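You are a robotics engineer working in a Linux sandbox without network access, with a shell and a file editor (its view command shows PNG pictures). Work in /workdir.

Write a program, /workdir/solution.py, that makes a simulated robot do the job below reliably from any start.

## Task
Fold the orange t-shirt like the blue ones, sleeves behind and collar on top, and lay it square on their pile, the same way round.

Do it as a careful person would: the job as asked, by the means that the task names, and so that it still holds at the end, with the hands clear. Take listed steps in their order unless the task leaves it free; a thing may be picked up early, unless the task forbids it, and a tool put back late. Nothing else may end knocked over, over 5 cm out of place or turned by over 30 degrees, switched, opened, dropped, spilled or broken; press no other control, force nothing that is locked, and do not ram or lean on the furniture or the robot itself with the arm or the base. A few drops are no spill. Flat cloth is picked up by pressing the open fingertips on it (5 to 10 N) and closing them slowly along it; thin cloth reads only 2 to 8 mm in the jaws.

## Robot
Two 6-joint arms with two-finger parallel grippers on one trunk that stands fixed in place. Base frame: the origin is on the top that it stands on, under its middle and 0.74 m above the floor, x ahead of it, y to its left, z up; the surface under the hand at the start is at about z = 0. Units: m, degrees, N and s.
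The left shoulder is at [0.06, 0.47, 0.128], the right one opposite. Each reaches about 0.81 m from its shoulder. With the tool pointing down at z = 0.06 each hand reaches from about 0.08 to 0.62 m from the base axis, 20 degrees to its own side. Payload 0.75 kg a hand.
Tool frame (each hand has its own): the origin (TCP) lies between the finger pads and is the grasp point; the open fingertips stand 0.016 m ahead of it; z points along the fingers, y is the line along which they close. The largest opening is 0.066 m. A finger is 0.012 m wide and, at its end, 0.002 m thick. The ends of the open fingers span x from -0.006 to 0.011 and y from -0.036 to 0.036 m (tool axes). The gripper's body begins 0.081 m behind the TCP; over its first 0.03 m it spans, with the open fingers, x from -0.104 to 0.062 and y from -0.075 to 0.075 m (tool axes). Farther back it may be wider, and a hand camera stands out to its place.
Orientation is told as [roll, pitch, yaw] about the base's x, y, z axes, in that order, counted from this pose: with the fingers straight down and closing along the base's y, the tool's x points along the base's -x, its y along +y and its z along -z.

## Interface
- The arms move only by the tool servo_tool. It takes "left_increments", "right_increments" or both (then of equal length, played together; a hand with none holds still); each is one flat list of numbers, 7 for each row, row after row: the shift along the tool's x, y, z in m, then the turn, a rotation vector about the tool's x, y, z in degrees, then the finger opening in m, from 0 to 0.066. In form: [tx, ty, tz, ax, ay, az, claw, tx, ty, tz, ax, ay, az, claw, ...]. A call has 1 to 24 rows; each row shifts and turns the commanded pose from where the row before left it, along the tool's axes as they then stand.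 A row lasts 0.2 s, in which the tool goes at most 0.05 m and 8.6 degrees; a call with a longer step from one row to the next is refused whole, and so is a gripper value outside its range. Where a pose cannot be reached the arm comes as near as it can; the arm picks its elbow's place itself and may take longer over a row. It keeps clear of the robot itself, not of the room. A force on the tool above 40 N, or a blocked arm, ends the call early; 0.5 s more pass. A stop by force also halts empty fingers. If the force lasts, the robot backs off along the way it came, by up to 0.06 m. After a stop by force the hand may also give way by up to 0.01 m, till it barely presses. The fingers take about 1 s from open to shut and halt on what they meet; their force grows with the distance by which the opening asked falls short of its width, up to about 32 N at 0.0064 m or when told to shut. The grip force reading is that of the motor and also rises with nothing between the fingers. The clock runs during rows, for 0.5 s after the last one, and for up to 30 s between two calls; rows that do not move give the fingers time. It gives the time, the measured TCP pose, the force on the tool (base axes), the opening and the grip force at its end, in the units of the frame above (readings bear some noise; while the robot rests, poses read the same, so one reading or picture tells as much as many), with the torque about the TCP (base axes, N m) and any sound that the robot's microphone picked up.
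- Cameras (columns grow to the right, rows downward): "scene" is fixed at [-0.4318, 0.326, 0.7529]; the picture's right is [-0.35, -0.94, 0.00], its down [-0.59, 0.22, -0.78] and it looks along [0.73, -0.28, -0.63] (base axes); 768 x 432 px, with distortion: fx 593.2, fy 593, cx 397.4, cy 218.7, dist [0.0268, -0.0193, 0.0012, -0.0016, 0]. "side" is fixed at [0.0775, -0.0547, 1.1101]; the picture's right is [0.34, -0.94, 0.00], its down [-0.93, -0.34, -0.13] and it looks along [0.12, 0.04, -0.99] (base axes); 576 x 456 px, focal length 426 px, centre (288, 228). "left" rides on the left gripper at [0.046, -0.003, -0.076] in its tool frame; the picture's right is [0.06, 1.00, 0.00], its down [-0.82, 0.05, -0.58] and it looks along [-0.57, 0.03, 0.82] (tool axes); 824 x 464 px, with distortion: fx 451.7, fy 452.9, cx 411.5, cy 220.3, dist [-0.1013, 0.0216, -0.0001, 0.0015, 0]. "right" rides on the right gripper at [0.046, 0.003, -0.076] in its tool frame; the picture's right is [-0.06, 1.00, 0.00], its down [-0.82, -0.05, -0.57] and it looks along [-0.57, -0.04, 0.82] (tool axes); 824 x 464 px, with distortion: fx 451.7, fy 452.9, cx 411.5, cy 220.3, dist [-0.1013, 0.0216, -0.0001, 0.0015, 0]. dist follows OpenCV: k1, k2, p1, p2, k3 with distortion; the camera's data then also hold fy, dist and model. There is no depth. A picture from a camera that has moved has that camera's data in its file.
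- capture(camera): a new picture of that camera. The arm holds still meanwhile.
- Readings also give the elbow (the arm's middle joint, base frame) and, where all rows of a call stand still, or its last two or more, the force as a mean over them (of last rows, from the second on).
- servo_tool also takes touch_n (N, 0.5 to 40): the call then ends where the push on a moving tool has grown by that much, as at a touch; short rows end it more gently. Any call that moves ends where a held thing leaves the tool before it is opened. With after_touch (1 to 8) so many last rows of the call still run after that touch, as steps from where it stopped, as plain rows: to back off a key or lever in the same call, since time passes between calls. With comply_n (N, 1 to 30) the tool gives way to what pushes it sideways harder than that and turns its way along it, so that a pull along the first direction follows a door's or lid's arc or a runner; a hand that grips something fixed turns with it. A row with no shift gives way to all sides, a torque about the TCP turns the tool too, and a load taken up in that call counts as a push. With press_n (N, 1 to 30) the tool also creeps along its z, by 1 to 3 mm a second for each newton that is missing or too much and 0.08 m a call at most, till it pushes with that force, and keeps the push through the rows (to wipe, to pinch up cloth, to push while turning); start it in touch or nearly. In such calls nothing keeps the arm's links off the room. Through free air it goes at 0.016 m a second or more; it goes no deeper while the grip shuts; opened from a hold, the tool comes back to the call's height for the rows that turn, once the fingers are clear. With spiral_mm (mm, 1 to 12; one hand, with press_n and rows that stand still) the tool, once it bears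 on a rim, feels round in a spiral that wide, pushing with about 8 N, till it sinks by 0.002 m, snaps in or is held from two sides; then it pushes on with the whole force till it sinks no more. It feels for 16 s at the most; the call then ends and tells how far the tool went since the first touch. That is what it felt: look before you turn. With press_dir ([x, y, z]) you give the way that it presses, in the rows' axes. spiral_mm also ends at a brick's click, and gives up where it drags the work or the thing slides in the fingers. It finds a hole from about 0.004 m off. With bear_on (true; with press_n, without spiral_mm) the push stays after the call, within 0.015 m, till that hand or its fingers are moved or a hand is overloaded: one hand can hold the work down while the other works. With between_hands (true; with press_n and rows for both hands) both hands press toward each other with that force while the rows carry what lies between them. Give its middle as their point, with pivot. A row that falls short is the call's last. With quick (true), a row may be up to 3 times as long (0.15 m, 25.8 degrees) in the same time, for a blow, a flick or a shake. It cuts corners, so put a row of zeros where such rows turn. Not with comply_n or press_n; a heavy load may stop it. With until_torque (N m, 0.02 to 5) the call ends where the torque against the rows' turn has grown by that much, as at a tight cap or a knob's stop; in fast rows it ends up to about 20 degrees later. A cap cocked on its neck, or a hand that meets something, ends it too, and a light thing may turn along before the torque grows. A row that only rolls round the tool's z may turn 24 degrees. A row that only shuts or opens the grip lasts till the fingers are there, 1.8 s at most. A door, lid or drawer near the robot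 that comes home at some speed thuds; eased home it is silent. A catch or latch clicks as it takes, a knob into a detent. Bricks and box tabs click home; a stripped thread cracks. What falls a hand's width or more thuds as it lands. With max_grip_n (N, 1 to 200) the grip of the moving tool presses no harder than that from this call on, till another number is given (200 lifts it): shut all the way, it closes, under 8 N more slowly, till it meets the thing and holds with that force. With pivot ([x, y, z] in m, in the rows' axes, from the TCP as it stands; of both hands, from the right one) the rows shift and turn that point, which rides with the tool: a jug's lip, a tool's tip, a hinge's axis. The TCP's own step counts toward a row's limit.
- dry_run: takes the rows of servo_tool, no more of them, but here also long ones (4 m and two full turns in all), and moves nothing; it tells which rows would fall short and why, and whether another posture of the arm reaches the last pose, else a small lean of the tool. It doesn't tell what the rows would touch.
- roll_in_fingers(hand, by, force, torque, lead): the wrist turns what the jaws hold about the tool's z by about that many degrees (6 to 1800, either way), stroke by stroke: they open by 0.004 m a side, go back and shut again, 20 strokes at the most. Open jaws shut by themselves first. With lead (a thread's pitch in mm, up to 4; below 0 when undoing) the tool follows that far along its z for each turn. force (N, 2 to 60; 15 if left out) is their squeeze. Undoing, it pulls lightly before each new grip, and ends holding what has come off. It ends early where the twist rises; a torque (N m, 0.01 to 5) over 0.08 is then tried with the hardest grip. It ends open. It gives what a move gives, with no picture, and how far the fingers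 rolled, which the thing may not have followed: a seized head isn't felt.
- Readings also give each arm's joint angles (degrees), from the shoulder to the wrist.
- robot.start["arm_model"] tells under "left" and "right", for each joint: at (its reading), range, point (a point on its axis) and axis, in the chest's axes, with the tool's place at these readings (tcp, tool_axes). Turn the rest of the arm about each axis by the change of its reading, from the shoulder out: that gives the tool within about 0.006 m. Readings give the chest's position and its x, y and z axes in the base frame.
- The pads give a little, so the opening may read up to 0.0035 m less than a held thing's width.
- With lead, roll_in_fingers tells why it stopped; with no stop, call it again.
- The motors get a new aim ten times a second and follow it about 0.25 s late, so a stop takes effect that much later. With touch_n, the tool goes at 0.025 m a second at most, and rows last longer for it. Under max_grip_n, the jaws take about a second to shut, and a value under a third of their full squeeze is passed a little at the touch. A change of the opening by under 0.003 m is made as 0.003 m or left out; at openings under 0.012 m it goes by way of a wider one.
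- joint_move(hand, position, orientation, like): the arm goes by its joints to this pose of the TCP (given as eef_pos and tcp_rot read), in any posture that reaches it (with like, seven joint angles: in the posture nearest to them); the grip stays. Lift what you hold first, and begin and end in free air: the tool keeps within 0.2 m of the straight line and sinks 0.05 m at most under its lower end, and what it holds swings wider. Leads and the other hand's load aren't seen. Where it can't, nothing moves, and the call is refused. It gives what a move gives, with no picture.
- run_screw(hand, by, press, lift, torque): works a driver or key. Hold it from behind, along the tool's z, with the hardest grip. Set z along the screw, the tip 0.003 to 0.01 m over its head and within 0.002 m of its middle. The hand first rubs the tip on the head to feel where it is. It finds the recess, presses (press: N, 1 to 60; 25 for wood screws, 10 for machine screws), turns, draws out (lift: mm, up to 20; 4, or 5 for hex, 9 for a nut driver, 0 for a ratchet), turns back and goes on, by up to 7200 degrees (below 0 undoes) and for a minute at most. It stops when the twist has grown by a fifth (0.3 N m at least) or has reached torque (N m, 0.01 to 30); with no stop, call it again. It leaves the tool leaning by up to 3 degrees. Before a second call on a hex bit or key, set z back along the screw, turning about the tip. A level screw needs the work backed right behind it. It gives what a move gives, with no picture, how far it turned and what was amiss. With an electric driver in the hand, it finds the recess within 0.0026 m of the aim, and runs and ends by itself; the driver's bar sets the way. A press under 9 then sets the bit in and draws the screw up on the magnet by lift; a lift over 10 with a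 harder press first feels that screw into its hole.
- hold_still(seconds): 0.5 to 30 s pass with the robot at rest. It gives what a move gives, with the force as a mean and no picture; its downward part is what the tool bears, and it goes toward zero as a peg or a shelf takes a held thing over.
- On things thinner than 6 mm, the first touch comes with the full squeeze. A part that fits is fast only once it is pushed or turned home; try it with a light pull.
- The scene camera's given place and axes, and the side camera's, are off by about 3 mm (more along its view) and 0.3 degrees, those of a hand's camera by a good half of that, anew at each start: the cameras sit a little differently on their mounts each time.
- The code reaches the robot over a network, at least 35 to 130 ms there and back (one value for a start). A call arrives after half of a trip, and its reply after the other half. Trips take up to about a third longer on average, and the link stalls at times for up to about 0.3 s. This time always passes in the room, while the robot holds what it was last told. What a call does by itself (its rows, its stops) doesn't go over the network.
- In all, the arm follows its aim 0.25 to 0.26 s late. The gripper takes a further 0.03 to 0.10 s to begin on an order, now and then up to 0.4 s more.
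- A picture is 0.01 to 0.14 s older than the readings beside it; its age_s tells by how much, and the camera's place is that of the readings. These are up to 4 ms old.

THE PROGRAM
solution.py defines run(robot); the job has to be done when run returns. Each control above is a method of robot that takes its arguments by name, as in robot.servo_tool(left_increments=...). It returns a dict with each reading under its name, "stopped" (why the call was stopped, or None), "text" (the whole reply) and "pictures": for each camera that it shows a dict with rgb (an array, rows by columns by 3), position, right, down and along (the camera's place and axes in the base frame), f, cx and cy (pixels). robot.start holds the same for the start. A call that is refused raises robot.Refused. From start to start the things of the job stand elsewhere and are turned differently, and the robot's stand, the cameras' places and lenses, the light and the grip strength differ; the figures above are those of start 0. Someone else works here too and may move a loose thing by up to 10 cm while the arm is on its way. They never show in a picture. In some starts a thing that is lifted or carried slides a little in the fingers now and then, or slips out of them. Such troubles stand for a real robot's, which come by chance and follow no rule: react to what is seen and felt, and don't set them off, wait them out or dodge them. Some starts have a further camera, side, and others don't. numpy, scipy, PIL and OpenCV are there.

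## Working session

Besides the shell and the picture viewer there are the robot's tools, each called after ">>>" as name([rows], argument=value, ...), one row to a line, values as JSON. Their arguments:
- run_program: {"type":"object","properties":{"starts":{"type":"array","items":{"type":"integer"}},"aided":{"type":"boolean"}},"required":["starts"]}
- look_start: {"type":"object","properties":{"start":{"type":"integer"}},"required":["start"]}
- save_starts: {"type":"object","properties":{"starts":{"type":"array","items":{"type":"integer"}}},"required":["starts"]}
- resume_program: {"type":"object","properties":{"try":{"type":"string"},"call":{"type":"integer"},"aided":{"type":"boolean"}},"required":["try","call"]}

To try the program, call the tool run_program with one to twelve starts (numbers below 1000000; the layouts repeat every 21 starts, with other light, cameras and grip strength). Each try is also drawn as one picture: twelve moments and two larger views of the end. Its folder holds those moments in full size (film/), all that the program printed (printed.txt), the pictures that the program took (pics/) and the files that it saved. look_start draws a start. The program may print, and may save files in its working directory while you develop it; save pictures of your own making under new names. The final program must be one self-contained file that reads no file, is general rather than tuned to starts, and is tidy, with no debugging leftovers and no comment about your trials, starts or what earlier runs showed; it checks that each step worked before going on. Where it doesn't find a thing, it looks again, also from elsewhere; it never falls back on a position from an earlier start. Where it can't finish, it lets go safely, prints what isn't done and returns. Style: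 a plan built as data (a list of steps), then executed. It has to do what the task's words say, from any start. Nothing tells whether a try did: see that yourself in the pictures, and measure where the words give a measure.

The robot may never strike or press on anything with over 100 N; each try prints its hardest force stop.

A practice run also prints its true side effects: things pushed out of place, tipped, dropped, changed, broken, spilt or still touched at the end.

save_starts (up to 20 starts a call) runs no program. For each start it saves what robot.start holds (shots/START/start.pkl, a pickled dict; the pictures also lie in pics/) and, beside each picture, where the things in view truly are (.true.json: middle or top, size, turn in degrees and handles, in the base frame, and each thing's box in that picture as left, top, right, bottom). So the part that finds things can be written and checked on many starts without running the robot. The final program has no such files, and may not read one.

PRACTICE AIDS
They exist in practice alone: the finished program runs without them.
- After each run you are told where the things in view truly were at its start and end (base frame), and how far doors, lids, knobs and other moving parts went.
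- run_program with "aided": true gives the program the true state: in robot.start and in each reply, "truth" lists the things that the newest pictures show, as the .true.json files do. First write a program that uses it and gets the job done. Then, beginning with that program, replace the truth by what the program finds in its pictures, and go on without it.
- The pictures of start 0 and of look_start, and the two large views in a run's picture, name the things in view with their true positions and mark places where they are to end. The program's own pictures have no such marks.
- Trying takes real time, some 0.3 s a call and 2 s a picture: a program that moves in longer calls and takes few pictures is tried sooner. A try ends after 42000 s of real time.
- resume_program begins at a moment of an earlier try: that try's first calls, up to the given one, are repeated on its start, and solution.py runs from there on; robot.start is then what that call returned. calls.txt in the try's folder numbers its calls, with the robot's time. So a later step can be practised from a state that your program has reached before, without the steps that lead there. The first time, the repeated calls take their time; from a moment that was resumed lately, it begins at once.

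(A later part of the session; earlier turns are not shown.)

```bash
cd /workdir/dev; cat e15.py e16.py e18.py e20.py fake.py film.py sheet.py zoom.py util.py piles.py; ls ../view ../runs/017_start7 ../runs/017_start7/film; python3 piles.py
```

```text
def run(robot):
    robot=Logged(robot); robot.pile={'centre':[.232,-.139,.03],'yaw':-62.}; b=Bot(robot); b.cmd={h:PARK[h].copy() for h in SH}
    m=look(b,'begin'); G=Frame((.247,.075),55)
    m=halve(b,m,(1,0),G)
    F,q=hem_frame(m,G.u); L=span(q,b=.06)[1]; W=.093; a0,a1=.024,L-.05
    tipl=-q[:,1].min(); log('L',L,'tip',tipl)
    b.lean={'left':12,'right':-28}
    pinch(b,{'left':(F(a1,W),F.u,.036,-12),'right':(F(a0,W),F.u,.036,22)})
    H=Hold(b,F,.012); mid=(a0+a1)/2
    H.go([H.at(shift(H.F,0,-.06),.2),H.at(shift(H.F,0,-.12),.42)],wait=1); snap(b,'side')
    T=Frame(robot.pile['centre'],robot.pile['yaw']+90)
    m=zlay(b,H,shift(T,mid-L/2),W,min(max(tipl,.22),.25))
def ZH(robot,b,m):
    F,q=hem_frame(m,(1,0)); W=.097; nk=np.mean([span(q,b=x)[1] for x in(-.055,.055)]); c=span(q,a=nk-.17).mean()
    pinch(b,{'left':(F(span(q,b=c-W)[1]-.018,c-W),F.u,.034,0),'right':(F(.018,-W),F.u,.034,0)})
    H=Hold(b,F); H.extra=.378-H.D; log('D',H.D); T=Frame((.345,.175),3)
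    s=W+.25-.018; edge=W+.15-.018; b0=.044-(s-edge)-.02
    H.go([H.at(shift(H.F,0,.03),.2),H.at(shift(T,0,b0),s+.04)],wait=2); H.trim(); snap(b,'side')
    H.go([H.at(shift(T,0,b0+.005),s),H.at(shift(T,0,.058),edge)],speed=.025); snap(b,'edge')
    H.go([H.at(shift(T,0,.082),edge-.05),H.at(shift(T,0,.05),edge-.1),H.at(shift(T,0,-.045),.06,T.u,(15,25)),H.at(shift(T,0,-.08),.016,T.u,(25,40))],speed=.025); snap(b,'laid')
    letgo(b,SH,.02); park(b); m=look(b,'strip')
    F,q=hem_frame(m,T.u); L=np.mean([span(q,b=x)[1] for x in(-.055,.055)]); low=L-.225; e=span(q,a=low); log('L',L)
    pinch(b,{'left':(F(low,e[1]-.022),-F.v,.034,30),'right':(F(low,e[0]+.022),F.v,.034,33)})
    H=Hold(b,F,.012); G=H.F
    H.go([H.at(shift(G,.05),.07),H.at(shift(G,.09),.125)],speed=.03); snap(b,'tent')
    H.go([H.at(shift(G,.02),.10),H.at(shift(G,-.08),.06,G.v,(-15,-15)),H.at(shift(G,-.17),.035,G.v,(-30,-30)),H.at(shift(G,-.185),.022,G.v,(-30,-30))],speed=.03); snap(b,'half laid')
    letgo(b,SH,.02); park(b); m=look(b,'package')
    F,q=hem_frame(m,G.u); L=np.mean([span(q,b=x)[1] for x in(-.055,.055)]); a=L-.055; e=span(q,a=a); log('L',L,e)
    pinch(b,{'left':(F(a,e[1]-.026),None,.04,15),'right':(F(a,e[0]+.026),None,.04,42)},force=12)
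    H=Hold(b,F,.01); P=Frame(robot.pile['centre'],robot.pile['yaw']+90); h=a-.012
    H.go([H.at(shift(H.F,-.07),.1),H.at(shift(H.F,-.13),h+.085)],speed=.03,wait=1); snap(b,'package')
    H.go([H.at(shift(P,-.125),h+.075)],speed=.035,wait=2); H.trim(); snap(b,'over')
    H.go([H.at(shift(P,-.12),h+.042),H.at(shift(P,-.115+h*.7),.042+h*.3+.025),H.at(shift(P,-.112+a),.042+.022)],speed=.025); snap(b,'end')
    letgo(b,SH,.022); park(b); look(b,'done')
def HZ(robot,b,m):
    F,q=hem_frame(m,(1,0)); low=.188; e=span(q,a=low); G=Frame((.228,.088),45)
    pinch(b,{'left':(F(low,e[1]-.018),F.v,.034,0),'right':(F(low,e[0]+.018),F.v,.034,0)})
    H=Hold(b,F,.02)
    H.go([H.at(H.F,.12),H.at(shift(G,.245),.25)],wait=1)
    H.go([H.at(shift(G,.24),.225),H.at(shift(G,.06),.06,G.v,(-15,-20)),H.at(shift(G,.01),.016,G.v,(-25,-40))],speed=.035)
    letgo(b,SH,.02); park(b); m=look(b,'half')
    F,q=hem_frame(m,G.u); L=span(q,b=.06)[1]; W=.093; a0,a1=.022,L-.055; log('L',L)
    pinch(b,{'left':(F(a1,W),F.u,.036,-12),'right':(F(a0,W),F.u,.036,22)})
    H=Hold(b,F,.015); T=shift(Frame(robot.pile['centre'],robot.pile['yaw']+90),(a0+a1)/2-L/2); top=.042; edge=W+.15-.018
    H.go([H.at(shift(H.F,0,-.06),.2),H.at(shift(T,0,.16),top+edge+.09)],wait=1); H.trim(); snap(b,'side')
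    H.go([H.at(shift(T,0,.07),top+edge+.01),H.at(shift(T,0,.02),top+edge-.03),H.at(shift(T,0,-.095),top+edge-.035)],speed=.025); snap(b,'edge')
    H.go([H.at(shift(T,0,-.095),top+edge-.065),H.at(shift(T,0,-.05),top+edge-.11),H.at(shift(T,0,.05),top+.06,T.u,(-35,-5)),H.at(shift(T,0,.082),top+.022,T.u,(-45,-10))],speed=.025); snap(b,'laid')
    letgo(b,SH,.02); park(b); look(b,'done')
def run(robot):
    robot=Logged(robot); robot.pile={'centre':[.232,-.139,.03],'yaw':-62.}; b=Bot(robot); b.cmd={h:PARK[h].copy() for h in SH}
    m=look(b,'begin')
    (HZ if int(_os.getcwd().split('/')[-1][:3])%2 else ZH)(robot,b,m)
def strip(robot,b,m):
    F,q=hem_frame(m,(1,0)); W=.097; nk=np.mean([span(q,b=x)[1] for x in(-.055,.055)]); c=span(q,a=nk-.17).mean()
    pinch(b,{'left':(F(span(q,b=c-W)[1]-.018,c-W),F.u,.034,0),'right':(F(.018,-W),F.u,.034,0)})
    H=Hold(b,F); H.extra=.378-H.D; log('D',H.D); T=Frame((.345,.175),3)
    s=W+.25-.018; edge=W+.15-.018; b0=.044-(s-edge)-.02
    H.go([H.at(shift(H.F,0,.03),.2),H.at(shift(T,0,b0),s+.04)],wait=2); H.trim()
    H.go([H.at(shift(T,0,b0+.005),s),H.at(shift(T,0,.068),edge)],speed=.025)
    H.go([H.at(shift(T,0,.092),edge-.05),H.at(shift(T,0,.06),edge-.1),H.at(shift(T,0,-.045),.06,T.u,(15,25)),H.at(shift(T,0,-.08),.016,T.u,(25,40))],speed=.025)
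    letgo(b,SH,.02); park(b); return look(b,'strip'),T
def run(robot):
    robot=Logged(robot); robot.pile={'centre':[.232,-.139,.03],'yaw':-62.}; b=Bot(robot); b.cmd={h:PARK[h].copy() for h in SH}
    m,T=strip(robot,b,look(b,'begin'))
    F,q,L=strip_frame(m,T.u); low=L-.224; e=span(q,a=low)
    pinch(b,{'left':(F(low,e[1]-.02),-F.v,.034,30),'right':(F(low,e[0]+.02),F.v,.034,33)})
    H=Hold(b,F,.012); G=H.F; P=Frame(robot.pile['centre'],robot.pile['yaw']+90)
    if int(_os.getcwd().split('/')[-1][:3])%2:
        H.go([H.at(shift(G,.04),.1),H.at(shift(G,.08),.28)],speed=.04,wait=1); snap(b,'fold')
        H.go([H.at(shift(P,.14),.27)],wait=2); H.trim(); snap(b,'over')
        H.go([H.at(shift(P,.13),.245),H.at(shift(P,-.04),.11,P.v,(-15,-15)),H.at(shift(P,-.10),.042+.02,P.v,(-30,-30))],speed=.025); snap(b,'end')
        letgo(b,SH,.02); park(b); look(b,'done'); return
    H.go([H.at(shift(G,.05),.07),H.at(shift(G,.09),.125)],speed=.03); snap(b,'tent')
    H.go([H.at(shift(G,.02),.10),H.at(shift(G,-.08),.06,G.v,(-10,-10)),H.at(shift(G,-.17),.035,G.v,(-20,-20)),H.at(shift(G,-.185),.022,G.v,(-20,-20))],speed=.03); snap(b,'half laid')
    letgo(b,SH,.02); park(b); m=look(b,'package')
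    F,q,L=strip_frame(m,G.u); a=L-.058; e=span(q,a=a)
    pinch(b,{'left':(F(a,e[1]-.026),None,.04,15),'right':(F(a,e[0]+.026),None,.04,42)},force=12)
    H=Hold(b,F,.01); h=a-.012
    H.go([H.at(shift(H.F,-.07),.1),H.at(shift(H.F,-.13),h+.085)],speed=.03,wait=1); snap(b,'package')
    H.go([H.at(shift(P,-.125),h+.075)],speed=.035,wait=2); H.trim(); snap(b,'over')
    H.go([H.at(shift(P,-.12),h+.042),H.at(shift(P,-.115+h*.7),.042+h*.3+.025),H.at(shift(P,-.112+a),.042+.022)],speed=.025); snap(b,'end')
    letgo(b,SH,.022); park(b); look(b,'done')
def strip(robot,b,m):
    F,q=hem_frame(m,(1,0)); W=.097; nk=np.mean([span(q,b=x)[1] for x in(-.055,.055)]); c=span(q,a=nk-.17).mean()
    pinch(b,{'left':(F(span(q,b=c-W)[1]-.018,c-W),F.u,.034,0),'right':(F(.018,-W),F.u,.034,0)})
    H=Hold(b,F); H.extra=.378-H.D; log('D',H.D); T=Frame((.345,.175),3)
    s=W+.25-.018; edge=W+.15-.018; b0=.044-(s-edge)-.02
    H.go([H.at(shift(H.F,0,.03),.2),H.at(shift(T,0,b0),s+.04)],wait=2); H.trim()
    H.go([H.at(shift(T,0,b0+.005),s),H.at(shift(T,0,.068),edge)],speed=.025)
    H.go([H.at(shift(T,0,.092),edge-.05),H.at(shift(T,0,.06),edge-.1),H.at(shift(T,0,-.045),.06,T.u,(15,25)),H.at(shift(T,0,-.08),.016,T.u,(25,40))],speed=.025)
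    letgo(b,SH,.02); park(b); return look(b,'strip'),T

def run(robot):
    robot=Logged(robot); robot.pile={'centre':[.232,-.139,.03],'yaw':-62.}; b=Bot(robot); b.cmd={h:PARK[h].copy() for h in SH}
    PARK['left']=V([.1,.68,.25],10,0,.066)
    m,T=strip(robot,b,look(b,'begin'))
    F,q,L=strip_frame(m,T.u); low=L-.232; e=span(q,a=low)
    pinch(b,{'left':(F(low,e[1]-.02),-F.v,.034,30),'right':(F(low,e[0]+.02),F.v,.034,33)})
    H=Hold(b,F,.012); G=H.F; P=Frame(robot.pile['centre'],robot.pile['yaw']+90)
    if int(_os.getcwd().split('/')[-1][:3])%2:
        H.go([H.at(shift(G,.05),.07),H.at(shift(G,.1),.125)],speed=.03)
        H.go([H.at(shift(G,.05),.10),H.at(shift(G,-.0),.055,G.v,(-10,-10)),H.at(shift(G,-.03),.025,G.v,(-20,-20))],speed=.03)
        letgo(b,SH,.02); park(b); m=look(b,'package')
        F,q,L=strip_frame(m,G.u); a=.026; e=span(q,a=a)
        pinch(b,{'left':(F(a,e[1]-.026),-F.v,.04,30),'right':(F(a,e[0]+.026),F.v,.04,33)},force=12)
        H=Hold(b,F,.012); G=H.F; h=.16
        H.go([H.at(shift(G,.03),.08),H.at(shift(G,.085),h+.01)],speed=.03,wait=1); H.trim(); snap(b,'semi')
        H.go([H.at(Frame(P(.2,.14),20),h),H.at(shift(P,.15,-.01),h)],speed=.03); snap(b,'beyond')
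        H.go([H.at(shift(P,.09),h+.015),H.at(shift(P,.02),h+.02)],speed=.025); snap(b,'climb')
        H.go([H.at(shift(P,-.05),.12),H.at(shift(P,-.098),.042+.028)],speed=.025); snap(b,'end')
        letgo(b,SH,.02); park(b); look(b,'done'); return
    H.go([H.at(shift(G,.03),.09),H.at(shift(G,.06),.15)],speed=.03); H.trim()
    H.go([H.at(shift(G,.06),.185)],speed=.03); snap(b,'tent')
    H.go([H.at(shift(G,-.01),.17),H.at(shift(G,-.07),.125),H.at(shift(G,-.115),.065,G.v,(-10,-10)),H.at(shift(G,-.14),.022,G.v,(-20,-20))],speed=.03); snap(b,'half laid')
    letgo(b,SH,.02); park(b); m=look(b,'package')
    F,q,L=strip_frame(m,G.u); a=L-.065; e=span(q,a=a)
    pinch(b,{'left':(F(a,e[1]-.02),None,.04,15),'right':(F(a,e[0]+.02),None,.04,42)},force=12)
    H=Hold(b,F,.022); h=a-.012
    H.go([H.at(shift(H.F,-.07),.1),H.at(shift(H.F,-.13),h+.085)],speed=.03,wait=1); snap(b,'package')
    H.go([H.at(shift(P,-.125),h+.075)],speed=.035,wait=2); H.trim(); snap(b,'over')
    H.go([H.at(shift(P,-.12),h+.042),H.at(shift(P,-.115+h*.7),.042+h*.3+.025),H.at(shift(P,-.112+a),.042+.022)],speed=.025); snap(b,'end')
    letgo(b,SH,.022); park(b); look(b,'done')
"""dry check of solution.py: a kinematic stand-in that replays still pictures"""
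import sys,os; sys.path.insert(0,'/workdir/dev')
from util import *
from scipy.spatial.transform import Rotation as Rot
R0=np.diag([-1.,1,-1])
class Fake:
    class Refused(Exception): pass
    def __init__(s,run,n):
        L=load(run); s.pics={}; s.rep={}
        for k,name,kw,d in L:
            if k>n: break
            if name!='mark': s.pics.update(d.get('pictures') or {}); s.rep.update(d)
        s.start=dict(s.rep,pictures=s.pics); s.P={h:(np.array(s.rep[h+'_eef_pos']),Rot.from_euler('xyz',s.rep[h+'_tcp_rot'],degrees=True).as_matrix()@R0) for h in('left','right')}
    def capture(s,camera): return dict(s.rep,pictures={camera:s.pics[camera]},text='')
    def dry_run(s,**kw): return {'text':'every row is in reach','stopped':None}
    def servo_tool(s,**kw):
        r=dict(s.rep,text='',stopped=None,pictures={})
        for h in s.P:
            if h+'_increments' not in kw: continue
            p,R=s.P[h]; rows=np.reshape(kw[h+'_increments'],(-1,7)); k=3 if kw.get('quick') else 1
            assert np.isfinite(rows).all() and np.linalg.norm(rows[:,:3],axis=1).max()<=.05*k and np.linalg.norm(rows[:,3:6],axis=1).max()<=8.6*k,rows
            for w in rows: p=p+R@w[:3]; R=R@Rot.from_rotvec(w[3:6],degrees=True).as_matrix()
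            s.P[h]=p,R; r[h+'_eef_pos']=list(p); r[h+'_tcp_rot']=list(Rot.from_matrix(R@R0).as_euler('xyz',degrees=True)); r[h+'_opening']=max(.003,w[6]); r[h+'_wrist_force']=[0,0,12. if p[2]<.03 else 0]; r[h+'_gripper_force']=30
        r['time']=s.rep['time']+.5+.2*len(rows); s.rep=r; return r
if __name__=='__main__':
    D="/tmp/%s_start0"%(sys.argv[3] if len(sys.argv)>3 else "999"); os.makedirs(D,exist_ok=True); f=Fake('/workdir/'+sys.argv[1],int(sys.argv[2])); os.chdir(D); sys.path.insert(0,'/workdir'); import solution; solution.run(f)
"""film.py out.png cols run... : close views of each mark"""
import sys; sys.path.insert(0,'/workdir/dev')
from util import *
def om(rgb): f=rgb.astype(float); return (f[...,0]-f[...,1])/(f.sum(-1)+30)>.17
S=360
def near(rgb,w):
    ys,xs=np.nonzero(om(rgb))
    if not len(xs): return cv2.resize(rgb[...,::-1],(S,S))
    cx,cy=int(np.median(xs)),int(np.median(ys)); y0=min(max(cy-w,0),rgb.shape[0]-2*w); x0=min(max(cx-w,0),rgb.shape[1]-2*w)
    return cv2.resize(rgb[y0:y0+2*w,x0:x0+2*w,::-1],(S,S),interpolation=cv2.INTER_CUBIC)
def film(run,skip=('begin','strip')):
    last={}; out=[]
    for n,name,kw,d in load(run):
        if name!='mark': last.update(d.get('pictures') or {}); continue
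        if kw in skip: continue
        if kw.startswith('hang'): out.append((kw,near(last['scene']['rgb'],140))); continue
        t=d.get('truth_now'); c=t['centre']; h=.17 if kw.startswith(('done','package')) else .29; res=2*h/S
        im=cv2.resize(ortho(last['side'],c[2],res,(c[0]-h,c[0]+h),(c[1]-h,c[1]+h)),(S,S))
        for p,col in zip(t['own_corners']+[t['neck']],[(255,0,0),(255,0,0),(0,200,0),(0,200,0),(255,0,255)]): cv2.circle(im,(int((c[1]+h-p[1])/res),int((c[0]+h-p[0])/res)),3,col,-1)
        out.append((kw,im))
        if kw.startswith(('done','package','strip')): out.append((kw,near(last['scene']['rgb'],95 if kw[0]!='s' else 140)))
    return out
if __name__=='__main__':
    r=sum([film(x) for x in sys.argv[3:]],[]); mont([x[1] for x in r],int(sys.argv[2]),sys.argv[1],1,[x[0] for x in r])
import sys,glob; sys.path.insert(0,'/workdir/dev')
from util import *
XR,YR=(-.05,.65),(-.25,.5)
def px(p,res): return (int(round((YR[1]-p[1])/res)),int(round((XR[1]-p[0])/res)))
def marks(run,cam='side',res=.002):
    L=load(run); last={}; out=[]
    for n,name,kw,d in L:
        if name=='mark':
            if kw.startswith('hang'): continue
            im=ortho(last[cam],.004,res,XR,YR); t=d.get('truth_now')
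            if t:
                for p,c in zip(t['own_corners']+[t['neck']],[(255,0,0),(255,0,0),(0,200,0),(0,200,0),(255,0,255)]): cv2.circle(im,px(p,res),3,c,-1)
            out.append((run.split('start')[-1]+' '+kw,im))
        else: last.update(d.get('pictures') or {})
    return out
if __name__=='__main__':
    runs=sorted(glob.glob('runs/%s_start*'%sys.argv[1]),key=lambda r:int(r.split('start')[-1].split('_')[0]))
    a,b=int(sys.argv[2]),int(sys.argv[3]); rows=[marks(r) for r in runs[a:b]]; n=max(map(len,rows))
    ims=[];lab=[]
    for r in rows:
        r=r+[('',r[0][1]*0)]*(n-len(r)); ims+=[x[1] for x in r]; lab+=[x[0] for x in r]
    mont(ims,n,sys.argv[4],float(sys.argv[5]) if len(sys.argv)>5 else 1,lab)
import sys; sys.path.insert(0,'/workdir/dev')
from util import *
run=sys.argv[1]; tags=sys.argv[3].split(','); cam=sys.argv[4] if len(sys.argv)>4 else 'scene'
L=load(run); last={}; ims=[];lab=[]
for n,name,kw,d in L:
    if name=='mark' and kw in tags:
        p=last[cam]; rgb=p['rgb']; f=rgb.astype(float); m=(f[...,0]-f[...,1])/(f.sum(-1)+30)>.17
        ys,xs=np.nonzero(m); cx,cy=int(np.median(xs)),int(np.median(ys)); w,h=150,110
        x0=min(max(cx-w,0),rgb.shape[1]-2*w); y0=min(max(cy-h,0),rgb.shape[0]-2*h)
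        ims.append(cv2.resize(rgb[y0:y0+2*h,x0:x0+2*w,::-1],None,fx=2,fy=2,interpolation=cv2.INTER_CUBIC)); lab.append(kw)
    elif name!='mark': last.update(d.get('pictures') or {})
mont(ims,3,sys.argv[2],1,lab)
import pickle,cv2,numpy as np,json,sys
sys.path.insert(0,'/workdir/dev')
from mont import mont
np.set_printoptions(precision=3,suppress=True,linewidth=200)
def load(run):
    out=[]
    with open(run+'/log.pkl','rb') as f:
        while True:
            try: n,name,kw,d=pickle.load(f)
            except EOFError: break
            if isinstance(d,dict):
                for c,p in (d.get('pictures') or {}).items():
                    p['rgb']=cv2.imdecode(p['rgb'],1)
            out.append((n,name,kw,d))
    return out
def project(pic,P):
    d=np.asarray(P,float)-pic['position']
    z=d@pic['along']; z=np.where(z>1e-3,z,np.nan); x=d@pic['right']/z; y=d@pic['down']/z
    if 'dist' in pic:
        k1,k2,p1,p2,k3=pic['dist']; r=x*x+y*y; g=1+k1*r+k2*r*r+k3*r**3
        g=np.where(r<2,g,np.nan)
        x,y=x*g+2*p1*x*y+p2*(r+2*x*x),y*g+p1*(r+2*y*y)+2*p2*x*y
    return np.stack([x*pic['f']+pic['cx'],y*pic.get('fy',pic['f'])+pic['cy']],-1)
def ortho(pic,z=0,res=.002,x=(-.2,.7),y=(-.65,.85)):
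    X,Y=np.meshgrid(np.arange(x[1],x[0],-res),np.arange(y[1],y[0],-res),indexing='ij')
    uv=np.nan_to_num(project(pic,np.stack([X,Y,X*0+z],-1)),nan=-9).astype(np.float32)
    im=cv2.remap(pic['rgb'],uv[...,0],uv[...,1],cv2.INTER_LINEAR)[...,::-1].copy()
    return im
def grid(im,res=.002,x=(-.2,.7),y=(-.65,.85)):
    for a in np.arange(-.2,.9,.1):
        for b in np.arange(-.7,.9,.1):
            cv2.drawMarker(im,(int(round((y[1]-b)/res)),int(round((x[1]-a)/res))),(0,255,255) if abs(a)>1e-6 or abs(b)>1e-6 else (0,0,255),0,5,1)
    return im
import json,glob,numpy as np
np.set_printoptions(precision=3,suppress=True,linewidth=200)
rows=[]
for d in sorted(glob.glob('shots/*'),key=lambda s:(int(s.split('/')[1])%21,int(s.split('/')[1]))):
    T={}
    for f in glob.glob(d+'/pics/*.true.json'):
        for o in json.load(open(f))['things']:
            k=o['name']+('T' if 'blue' in o['name'] and o['centre'][2]>.02 else ''); T[k]=o
    p=T['folded blue t-shirtT']; c=np.array(p['centre'][:2]); a=np.radians(p['yaw']+90); u=np.array([np.cos(a),np.sin(a)]); v=np.array([-u[1],u[0]])
    FL=c+.105*u+.07*v; NL=c-.115*u+.07*v; NR=c-.115*u-.07*v
    b=T.get('shallow washing basket',{}).get('centre',[0,0,0])
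    n=int(d.split('/')[1])
    print('%7d %2d'%(n,n%21),c,round(np.degrees(a)),p['size'],'FL',FL,'r=%.2f'%np.hypot(*(FL-[.06,.47])),'NL',NL,'r=%.2f'%np.hypot(*(NL-[.06,.47])),'rNR=%.2f'%np.hypot(*(NR-[.06,-.47])),'heap',T['orange t-shirt']['centre'][:2],'basket',b[:2])
../runs/017_start7:
calls.txt
film
film.png
log.pkl
log.txt
pics
printed.txt
solution.py

../runs/017_start7/film:
00_138s.png
01_138s.png
02_146s.png
03_156s.png
04_164s.png
05_173s.png
06_173s.png
07_176s.png
08_180s.png
09_183s.png
10_189s.png
11_189s.png

../view:
a.png
b.png
c.png
r010.png
r011.png
r012.png
r013.png
```

View /workdir/start0/pics/000_scene.png

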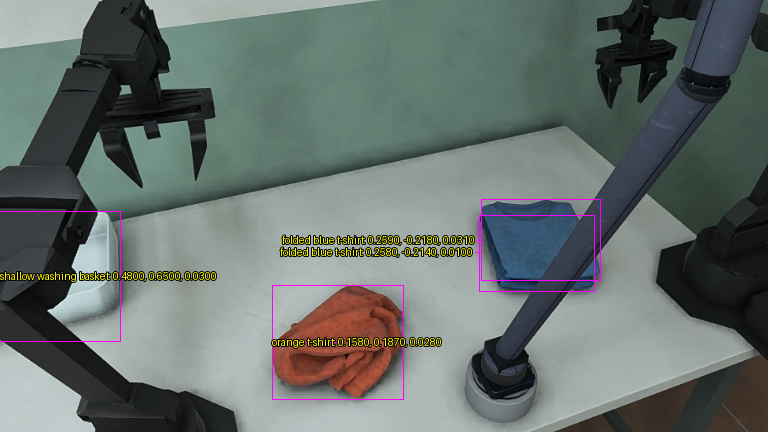

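View /workdir/start0/pics/000_side.png

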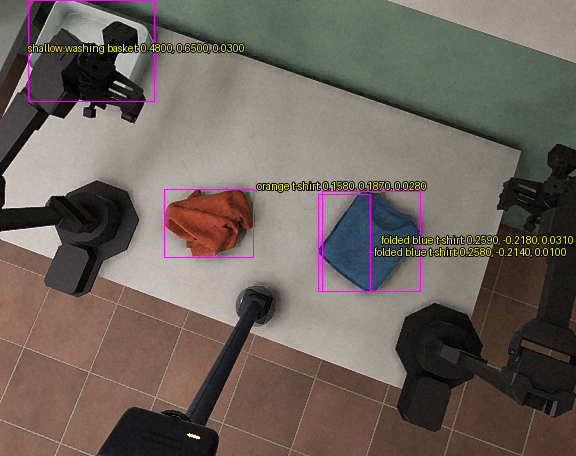

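```bash
cd /workdir; python3 dev/piles.py; python3 dev/film.py view/a.png 5 runs/016_start7 runs/017_start7; cat runs/017_start7/log.txt | grep -v '^    ' | cut -c1-260
```

```text
      0  0 [ 0.259 -0.218] -17 [0.189, 0.229, 0.021] FL [ 0.38  -0.182] r=0.73 NL [ 0.169 -0.117] r=0.60 rNR=0.23 heap [0.158, 0.187] basket [0.48, 0.65]
     21  0 [ 0.259 -0.218] -17 [0.189, 0.229, 0.021] FL [ 0.38  -0.182] r=0.73 NL [ 0.169 -0.117] r=0.60 rNR=0.23 heap [0.158, 0.187] basket [0.48, 0.65]
     42  0 [ 0.259 -0.218] -17 [0.189, 0.229, 0.021] FL [ 0.38  -0.182] r=0.73 NL [ 0.169 -0.117] r=0.60 rNR=0.23 heap [0.158, 0.187] basket [0.48, 0.65]
  50001  0 [ 0.259 -0.218] -17 [0.189, 0.229, 0.021] FL [ 0.38  -0.182] r=0.73 NL [ 0.169 -0.117] r=0.60 rNR=0.23 heap [0.158, 0.187] basket [0, 0]
 333333  0 [ 0.259 -0.218] -17 [0.189, 0.229, 0.021] FL [ 0.38  -0.182] r=0.73 NL [ 0.169 -0.117] r=0.60 rNR=0.23 heap [0.158, 0.187] basket [0.48, 0.65]
 999999  0 [ 0.259 -0.218] -17 [0.189, 0.229, 0.021] FL [ 0.38  -0.182] r=0.73 NL [ 0.169 -0.117] r=0.60 rNR=0.23 heap [0.158, 0.187] basket [0.48, 0.65]
      1  1 [ 0.073 -0.228] 15 [0.189, 0.229, 0.021] FL [ 0.156 -0.133] r=0.61 NL [-0.056 -0.19 ] r=0.67 rNR=0.17 heap [0.12, 0.149] basket [0.43, 0.6]
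     22  1 [ 0.073 -0.228] 15 [0.189, 0.229, 0.021] FL [ 0.156 -0.133] r=0.61 NL [-0.056 -0.19 ] r=0.67 rNR=0.17 heap [0.12, 0.149] basket [0.43, 0.6]
      2  2 [ 0.207 -0.188] -6 [0.189, 0.229, 0.021] FL [ 0.319 -0.129] r=0.65 NL [ 0.1   -0.106] r=0.58 rNR=0.23 heap [0.147, 0.06] basket [0.43, 0.6]
     23  2 [ 0.207 -0.188] -6 [0.189, 0.229, 0.021] FL [ 0.319 -0.129] r=0.65 NL [ 0.1   -0.106] r=0.58 rNR=0.23 heap [0.147, 0.06] basket [0.43, 0.6]
 250007  2 [ 0.207 -0.188] -6 [0.189, 0.229, 0.021] FL [ 0.319 -0.129] r=0.65 NL [ 0.1   -0.106] r=0.58 rNR=0.23 heap [0.147, 0.06] basket [0.43, 0.6]
 812345  2 [ 0.207 -0.188] -6 [0.189, 0.229, 0.021] FL [ 0.319 -0.129] r=0.65 NL [ 0.1   -0.106] r=0.58 rNR=0.23 heap [0.147, 0.06] basket [0.43, 0.6]
      3  3 [ 0.233 -0.251] -14 [0.189, 0.229, 0.021] FL [ 0.352 -0.208] r=0.74 NL [ 0.138 -0.155] r=0.63 rNR=0.18 heap [0.219, 0.025] basket [0.48, 0.55]
 654321  3 [ 0.233 -0.251] -14 [0.189, 0.229, 0.021] FL [ 0.352 -0.208] r=0.74 NL [ 0.138 -0.155] r=0.63 rNR=0.18 heap [0.219, 0.025] basket [0, 0]
      4  4 [ 0.099 -0.216] -17 [0.189, 0.229, 0.021] FL [ 0.22 -0.18] r=0.67 NL [ 0.009 -0.115] r=0.59 rNR=0.24 heap [0.069, 0.162] basket [0, 0]
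 900001  4 [ 0.099 -0.216] -17 [0.189, 0.229, 0.021] FL [ 0.22 -0.18] r=0.67 NL [ 0.009 -0.115] r=0.59 rNR=0.24 heap [0.069, 0.162] basket [0.43, 0.65]
      5  5 [ 0.24  -0.265] 0 [0.189, 0.229, 0.021] FL [ 0.345 -0.195] r=0.72 NL [ 0.125 -0.195] r=0.67 rNR=0.15 heap [0.237, 0.173] basket [0.48, 0.65]
    257  5 [ 0.24  -0.265] 0 [0.189, 0.229, 0.021] FL [ 0.345 -0.195] r=0.72 NL [ 0.125 -0.195] r=0.67 rNR=0.15 heap [0.237, 0.173] basket [0.48, 0.65]
   2504  5 [ 0.24  -0.265] 0 [0.189, 0.229, 0.021] FL [ 0.345 -0.195] r=0.72 NL [ 0.125 -0.195] r=0.67 rNR=0.15 heap [0.237, 0.173] basket [0.48, 0.65]
 700019  5 [ 0.24  -0.265] 0 [0.189, 0.229, 0.021] FL [ 0.345 -0.195] r=0.72 NL [ 0.125 -0.195] r=0.67 rNR=0.15 heap [0.237, 0.173] basket [0.48, 0.65]
      6  6 [ 0.156 -0.177] -7 [0.189, 0.229, 0.021] FL [ 0.269 -0.12 ] r=0.63 NL [ 0.05  -0.094] r=0.56 rNR=0.24 heap [0.232, 0.161] basket [0.48, 0.6]
      7  7 [ 0.24  -0.138] 26 [0.189, 0.229, 0.021] FL [ 0.304 -0.029] r=0.56 NL [ 0.106 -0.125] r=0.60 rNR=0.24 heap [0.158, 0.177] basket [0.48, 0.65]
   7777  7 [ 0.24  -0.138] 26 [0.189, 0.229, 0.021] FL [ 0.304 -0.029] r=0.56 NL [ 0.106 -0.125] r=0.60 rNR=0.24 heap [0.158, 0.177] basket [0, 0]
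 500500  7 [ 0.24  -0.138] 26 [0.189, 0.229, 0.021] FL [ 0.304 -0.029] r=0.56 NL [ 0.106 -0.125] r=0.60 rNR=0.24 heap [0.158, 0.177] basket [0, 0]
 950950  7 [ 0.24  -0.138] 26 [0.189, 0.229, 0.021] FL [ 0.304 -0.029] r=0.56 NL [ 0.106 -0.125] r=0.60 rNR=0.24 heap [0.158, 0.177] basket [0.48, 0.65]
      8  8 [ 0.199 -0.216] 28 [0.189, 0.229, 0.021] FL [ 0.259 -0.105] r=0.61 NL [ 0.065 -0.208] r=0.68 rNR=0.16 heap [0.148, 0.184] basket [0, 0]
      9  9 [ 0.192 -0.201] -18 [0.189, 0.229, 0.021] FL [ 0.313 -0.167] r=0.69 NL [ 0.104 -0.099] r=0.57 rNR=0.24 heap [0.23, 0.156] basket [0.48, 0.65]
  99990  9 [ 0.192 -0.201] -18 [0.189, 0.229, 0.021] FL [ 0.313 -0.167] r=0.69 NL [ 0.104 -0.099] r=0.57 rNR=0.24 heap [0.23, 0.156] basket [0, 0]
     10 10 [ 0.252 -0.206] 1 [0.189, 0.229, 0.021] FL [ 0.356 -0.134] r=0.67 NL [ 0.136 -0.138] r=0.61 rNR=0.21 heap [0.168, 0.085] basket [0.48, 0.6]
    388 10 [ 0.252 -0.206] 1 [0.189, 0.229, 0.021] FL [ 0.356 -0.134] r=0.67 NL [ 0.136 -0.138] r=0.61 rNR=0.21 heap [0.168, 0.085] basket [0.48, 0.6]
     11 11 [ 0.254 -0.226] -25 [0.189, 0.229, 0.021] FL [ 0.379 -0.207] r=0.75 NL [ 0.179 -0.114] r=0.60 rNR=0.24 heap [0.162, 0.073] basket [0, 0]
     12 12 [ 0.071 -0.226] -21 [0.189, 0.229, 0.021] FL [ 0.194 -0.198] r=0.68 NL [-0.011 -0.119] r=0.59 rNR=0.25 heap [0.187, 0.094] basket [0.43, 0.6]
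     13 13 [ 0.179 -0.214] -27 [0.189, 0.229, 0.021] FL [ 0.304 -0.199] r=0.71 NL [ 0.108 -0.099] r=0.57 rNR=0.25 heap [0.134, 0.122] basket [0.43, 0.65]
     14 14 [ 0.151 -0.202] 27 [0.189, 0.229, 0.021] FL [ 0.213 -0.092] r=0.58 NL [ 0.017 -0.192] r=0.66 rNR=0.15 heap [0.112, 0.142] basket [0.43, 0.6]
 480011 14 [ 0.151 -0.202] 27 [0.189, 0.229, 0.021] FL [ 0.213 -0.092] r=0.58 NL [ 0.017 -0.192] r=0.66 rNR=0.15 heap [0.112, 0.142] basket [0, 0]
     15 15 [ 0.165 -0.236] 4 [0.189, 0.229, 0.021] FL [ 0.265 -0.159] r=0.66 NL [ 0.045 -0.174] r=0.64 rNR=0.16 heap [0.167, 0.049] basket [0.43, 0.6]
     16 16 [ 0.151 -0.214] 31 [0.189, 0.229, 0.021] FL [ 0.205 -0.1  ] r=0.59 NL [ 0.016 -0.213] r=0.68 rNR=0.14 heap [0.173, 0.164] basket [0.48, 0.65]
   1003 16 [ 0.151 -0.214] 31 [0.189, 0.229, 0.021] FL [ 0.205 -0.1  ] r=0.59 NL [ 0.016 -0.213] r=0.68 rNR=0.14 heap [0.173, 0.164] basket [0.48, 0.65]
     17 17 [ 0.108 -0.205] 8 [0.189, 0.229, 0.021] FL [ 0.202 -0.121] r=0.61 NL [-0.016 -0.152] r=0.63 rNR=0.19 heap [0.182, 0.132] basket [0.43, 0.6]
    101 17 [ 0.108 -0.205] 8 [0.189, 0.229, 0.021] FL [ 0.202 -0.121] r=0.61 NL [-0.016 -0.152] r=0.63 rNR=0.19 heap [0.182, 0.132] basket [0.43, 0.6]
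     18 18 [ 0.22  -0.255] -15 [0.189, 0.229, 0.021] FL [ 0.34  -0.215] r=0.74 NL [ 0.127 -0.158] r=0.63 rNR=0.18 heap [0.245, 0.071] basket [0.48, 0.55]
  12345 18 [ 0.22  -0.255] -15 [0.189, 0.229, 0.021] FL [ 0.34  -0.215] r=0.74 NL [ 0.127 -0.158] r=0.63 rNR=0.18 heap [0.245, 0.071] basket [0, 0]
 123456 18 [ 0.22  -0.255] -15 [0.189, 0.229, 0.021] FL [ 0.34  -0.215] r=0.74 NL [ 0.127 -0.158] r=0.63 rNR=0.18 heap [0.245, 0.071] basket [0.48, 0.55]
     19 19 [ 0.266 -0.271] 17 [0.189, 0.229, 0.021] FL [ 0.346 -0.173] r=0.70 NL [ 0.136 -0.238] r=0.71 rNR=0.15 heap [0.213, 0.08] basket [0, 0]
     20 20 [ 0.222 -0.246] 9 [0.189, 0.229, 0.021] FL [ 0.315 -0.16 ] r=0.68 NL [ 0.097 -0.195] r=0.67 rNR=0.15 heap [0.228, 0.053] basket [0.48, 0.55]
#2 t=138.3 real=3 begin hem [[0.185, 0.273, 0.007], [0.199, -0.011, 0.008]] slv [[0.499, -0.128, 0.009], [0.489, 0.362, 0.005]] neck [0.562, 0.116, 0.002] open 0.82
frame [0.191 0.129] -0.0806702210148518 width [[-0.143 -0.143 -0.153 -0.159 -0.161 -0.163]
 [ 0.143  0.143  0.145  0.147  0.147  0.201]] len [0.361 0.375 0.363 0.367 0.349]
#20 t=163.6 real=160 half hem [[0.27, 0.332, 0.006], [0.468, 0.091, 0.012]] slv [[0.494, 0.021, 0.005], [0.129, 0.304, 0.002]] neck [0.37, 0.242, 0.008] open 0.53
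frame [0.224 0.096] 44.309387010022185 width [[-0.169 -0.207 -0.23  -0.221 -0.129    nan]
 [ 0.153  0.22   0.202  0.163  0.143    nan]] len [0.201 0.214 0.205 0.213 0.2  ]
L 0.21309910828323583
#32 t=176.3 real=268 hang side hem [[0.236, 0.051, 0.309], [0.2, 0.036, 0.092]] slv [[0.189, -0.028, 0.032], [0.16, 0.023, 0.205]] neck [0.247, 0.03, 0.276] open 0.11
#34 t=179.6 real=318 hang edge hem [[0.353, -0.195, 0.175], [0.247, -0.121, 0.051]] slv [[0.194, -0.092, 0.043], [0.251, -0.212, 0.089]] neck [0.354, -0.211, 0.152] open 0.2
#36 t=182.6 real=377 hang laid hem [[0.301, -0.056, 0.043], [0.247, -0.107, 0.043]] slv [[0.19, -0.09, 0.042], [0.259, -0.179, 0.055]] neck [0.312, -0.097, 0.048] open 0.23
#41 t=188.8 real=419 done hem [[0.303, -0.057, 0.043], [0.247, -0.108, 0.043]] slv [[0.19, -0.091, 0.043], [0.258, -0.181, 0.053]] neck [0.313, -0.101, 0.046] open 0.24
```

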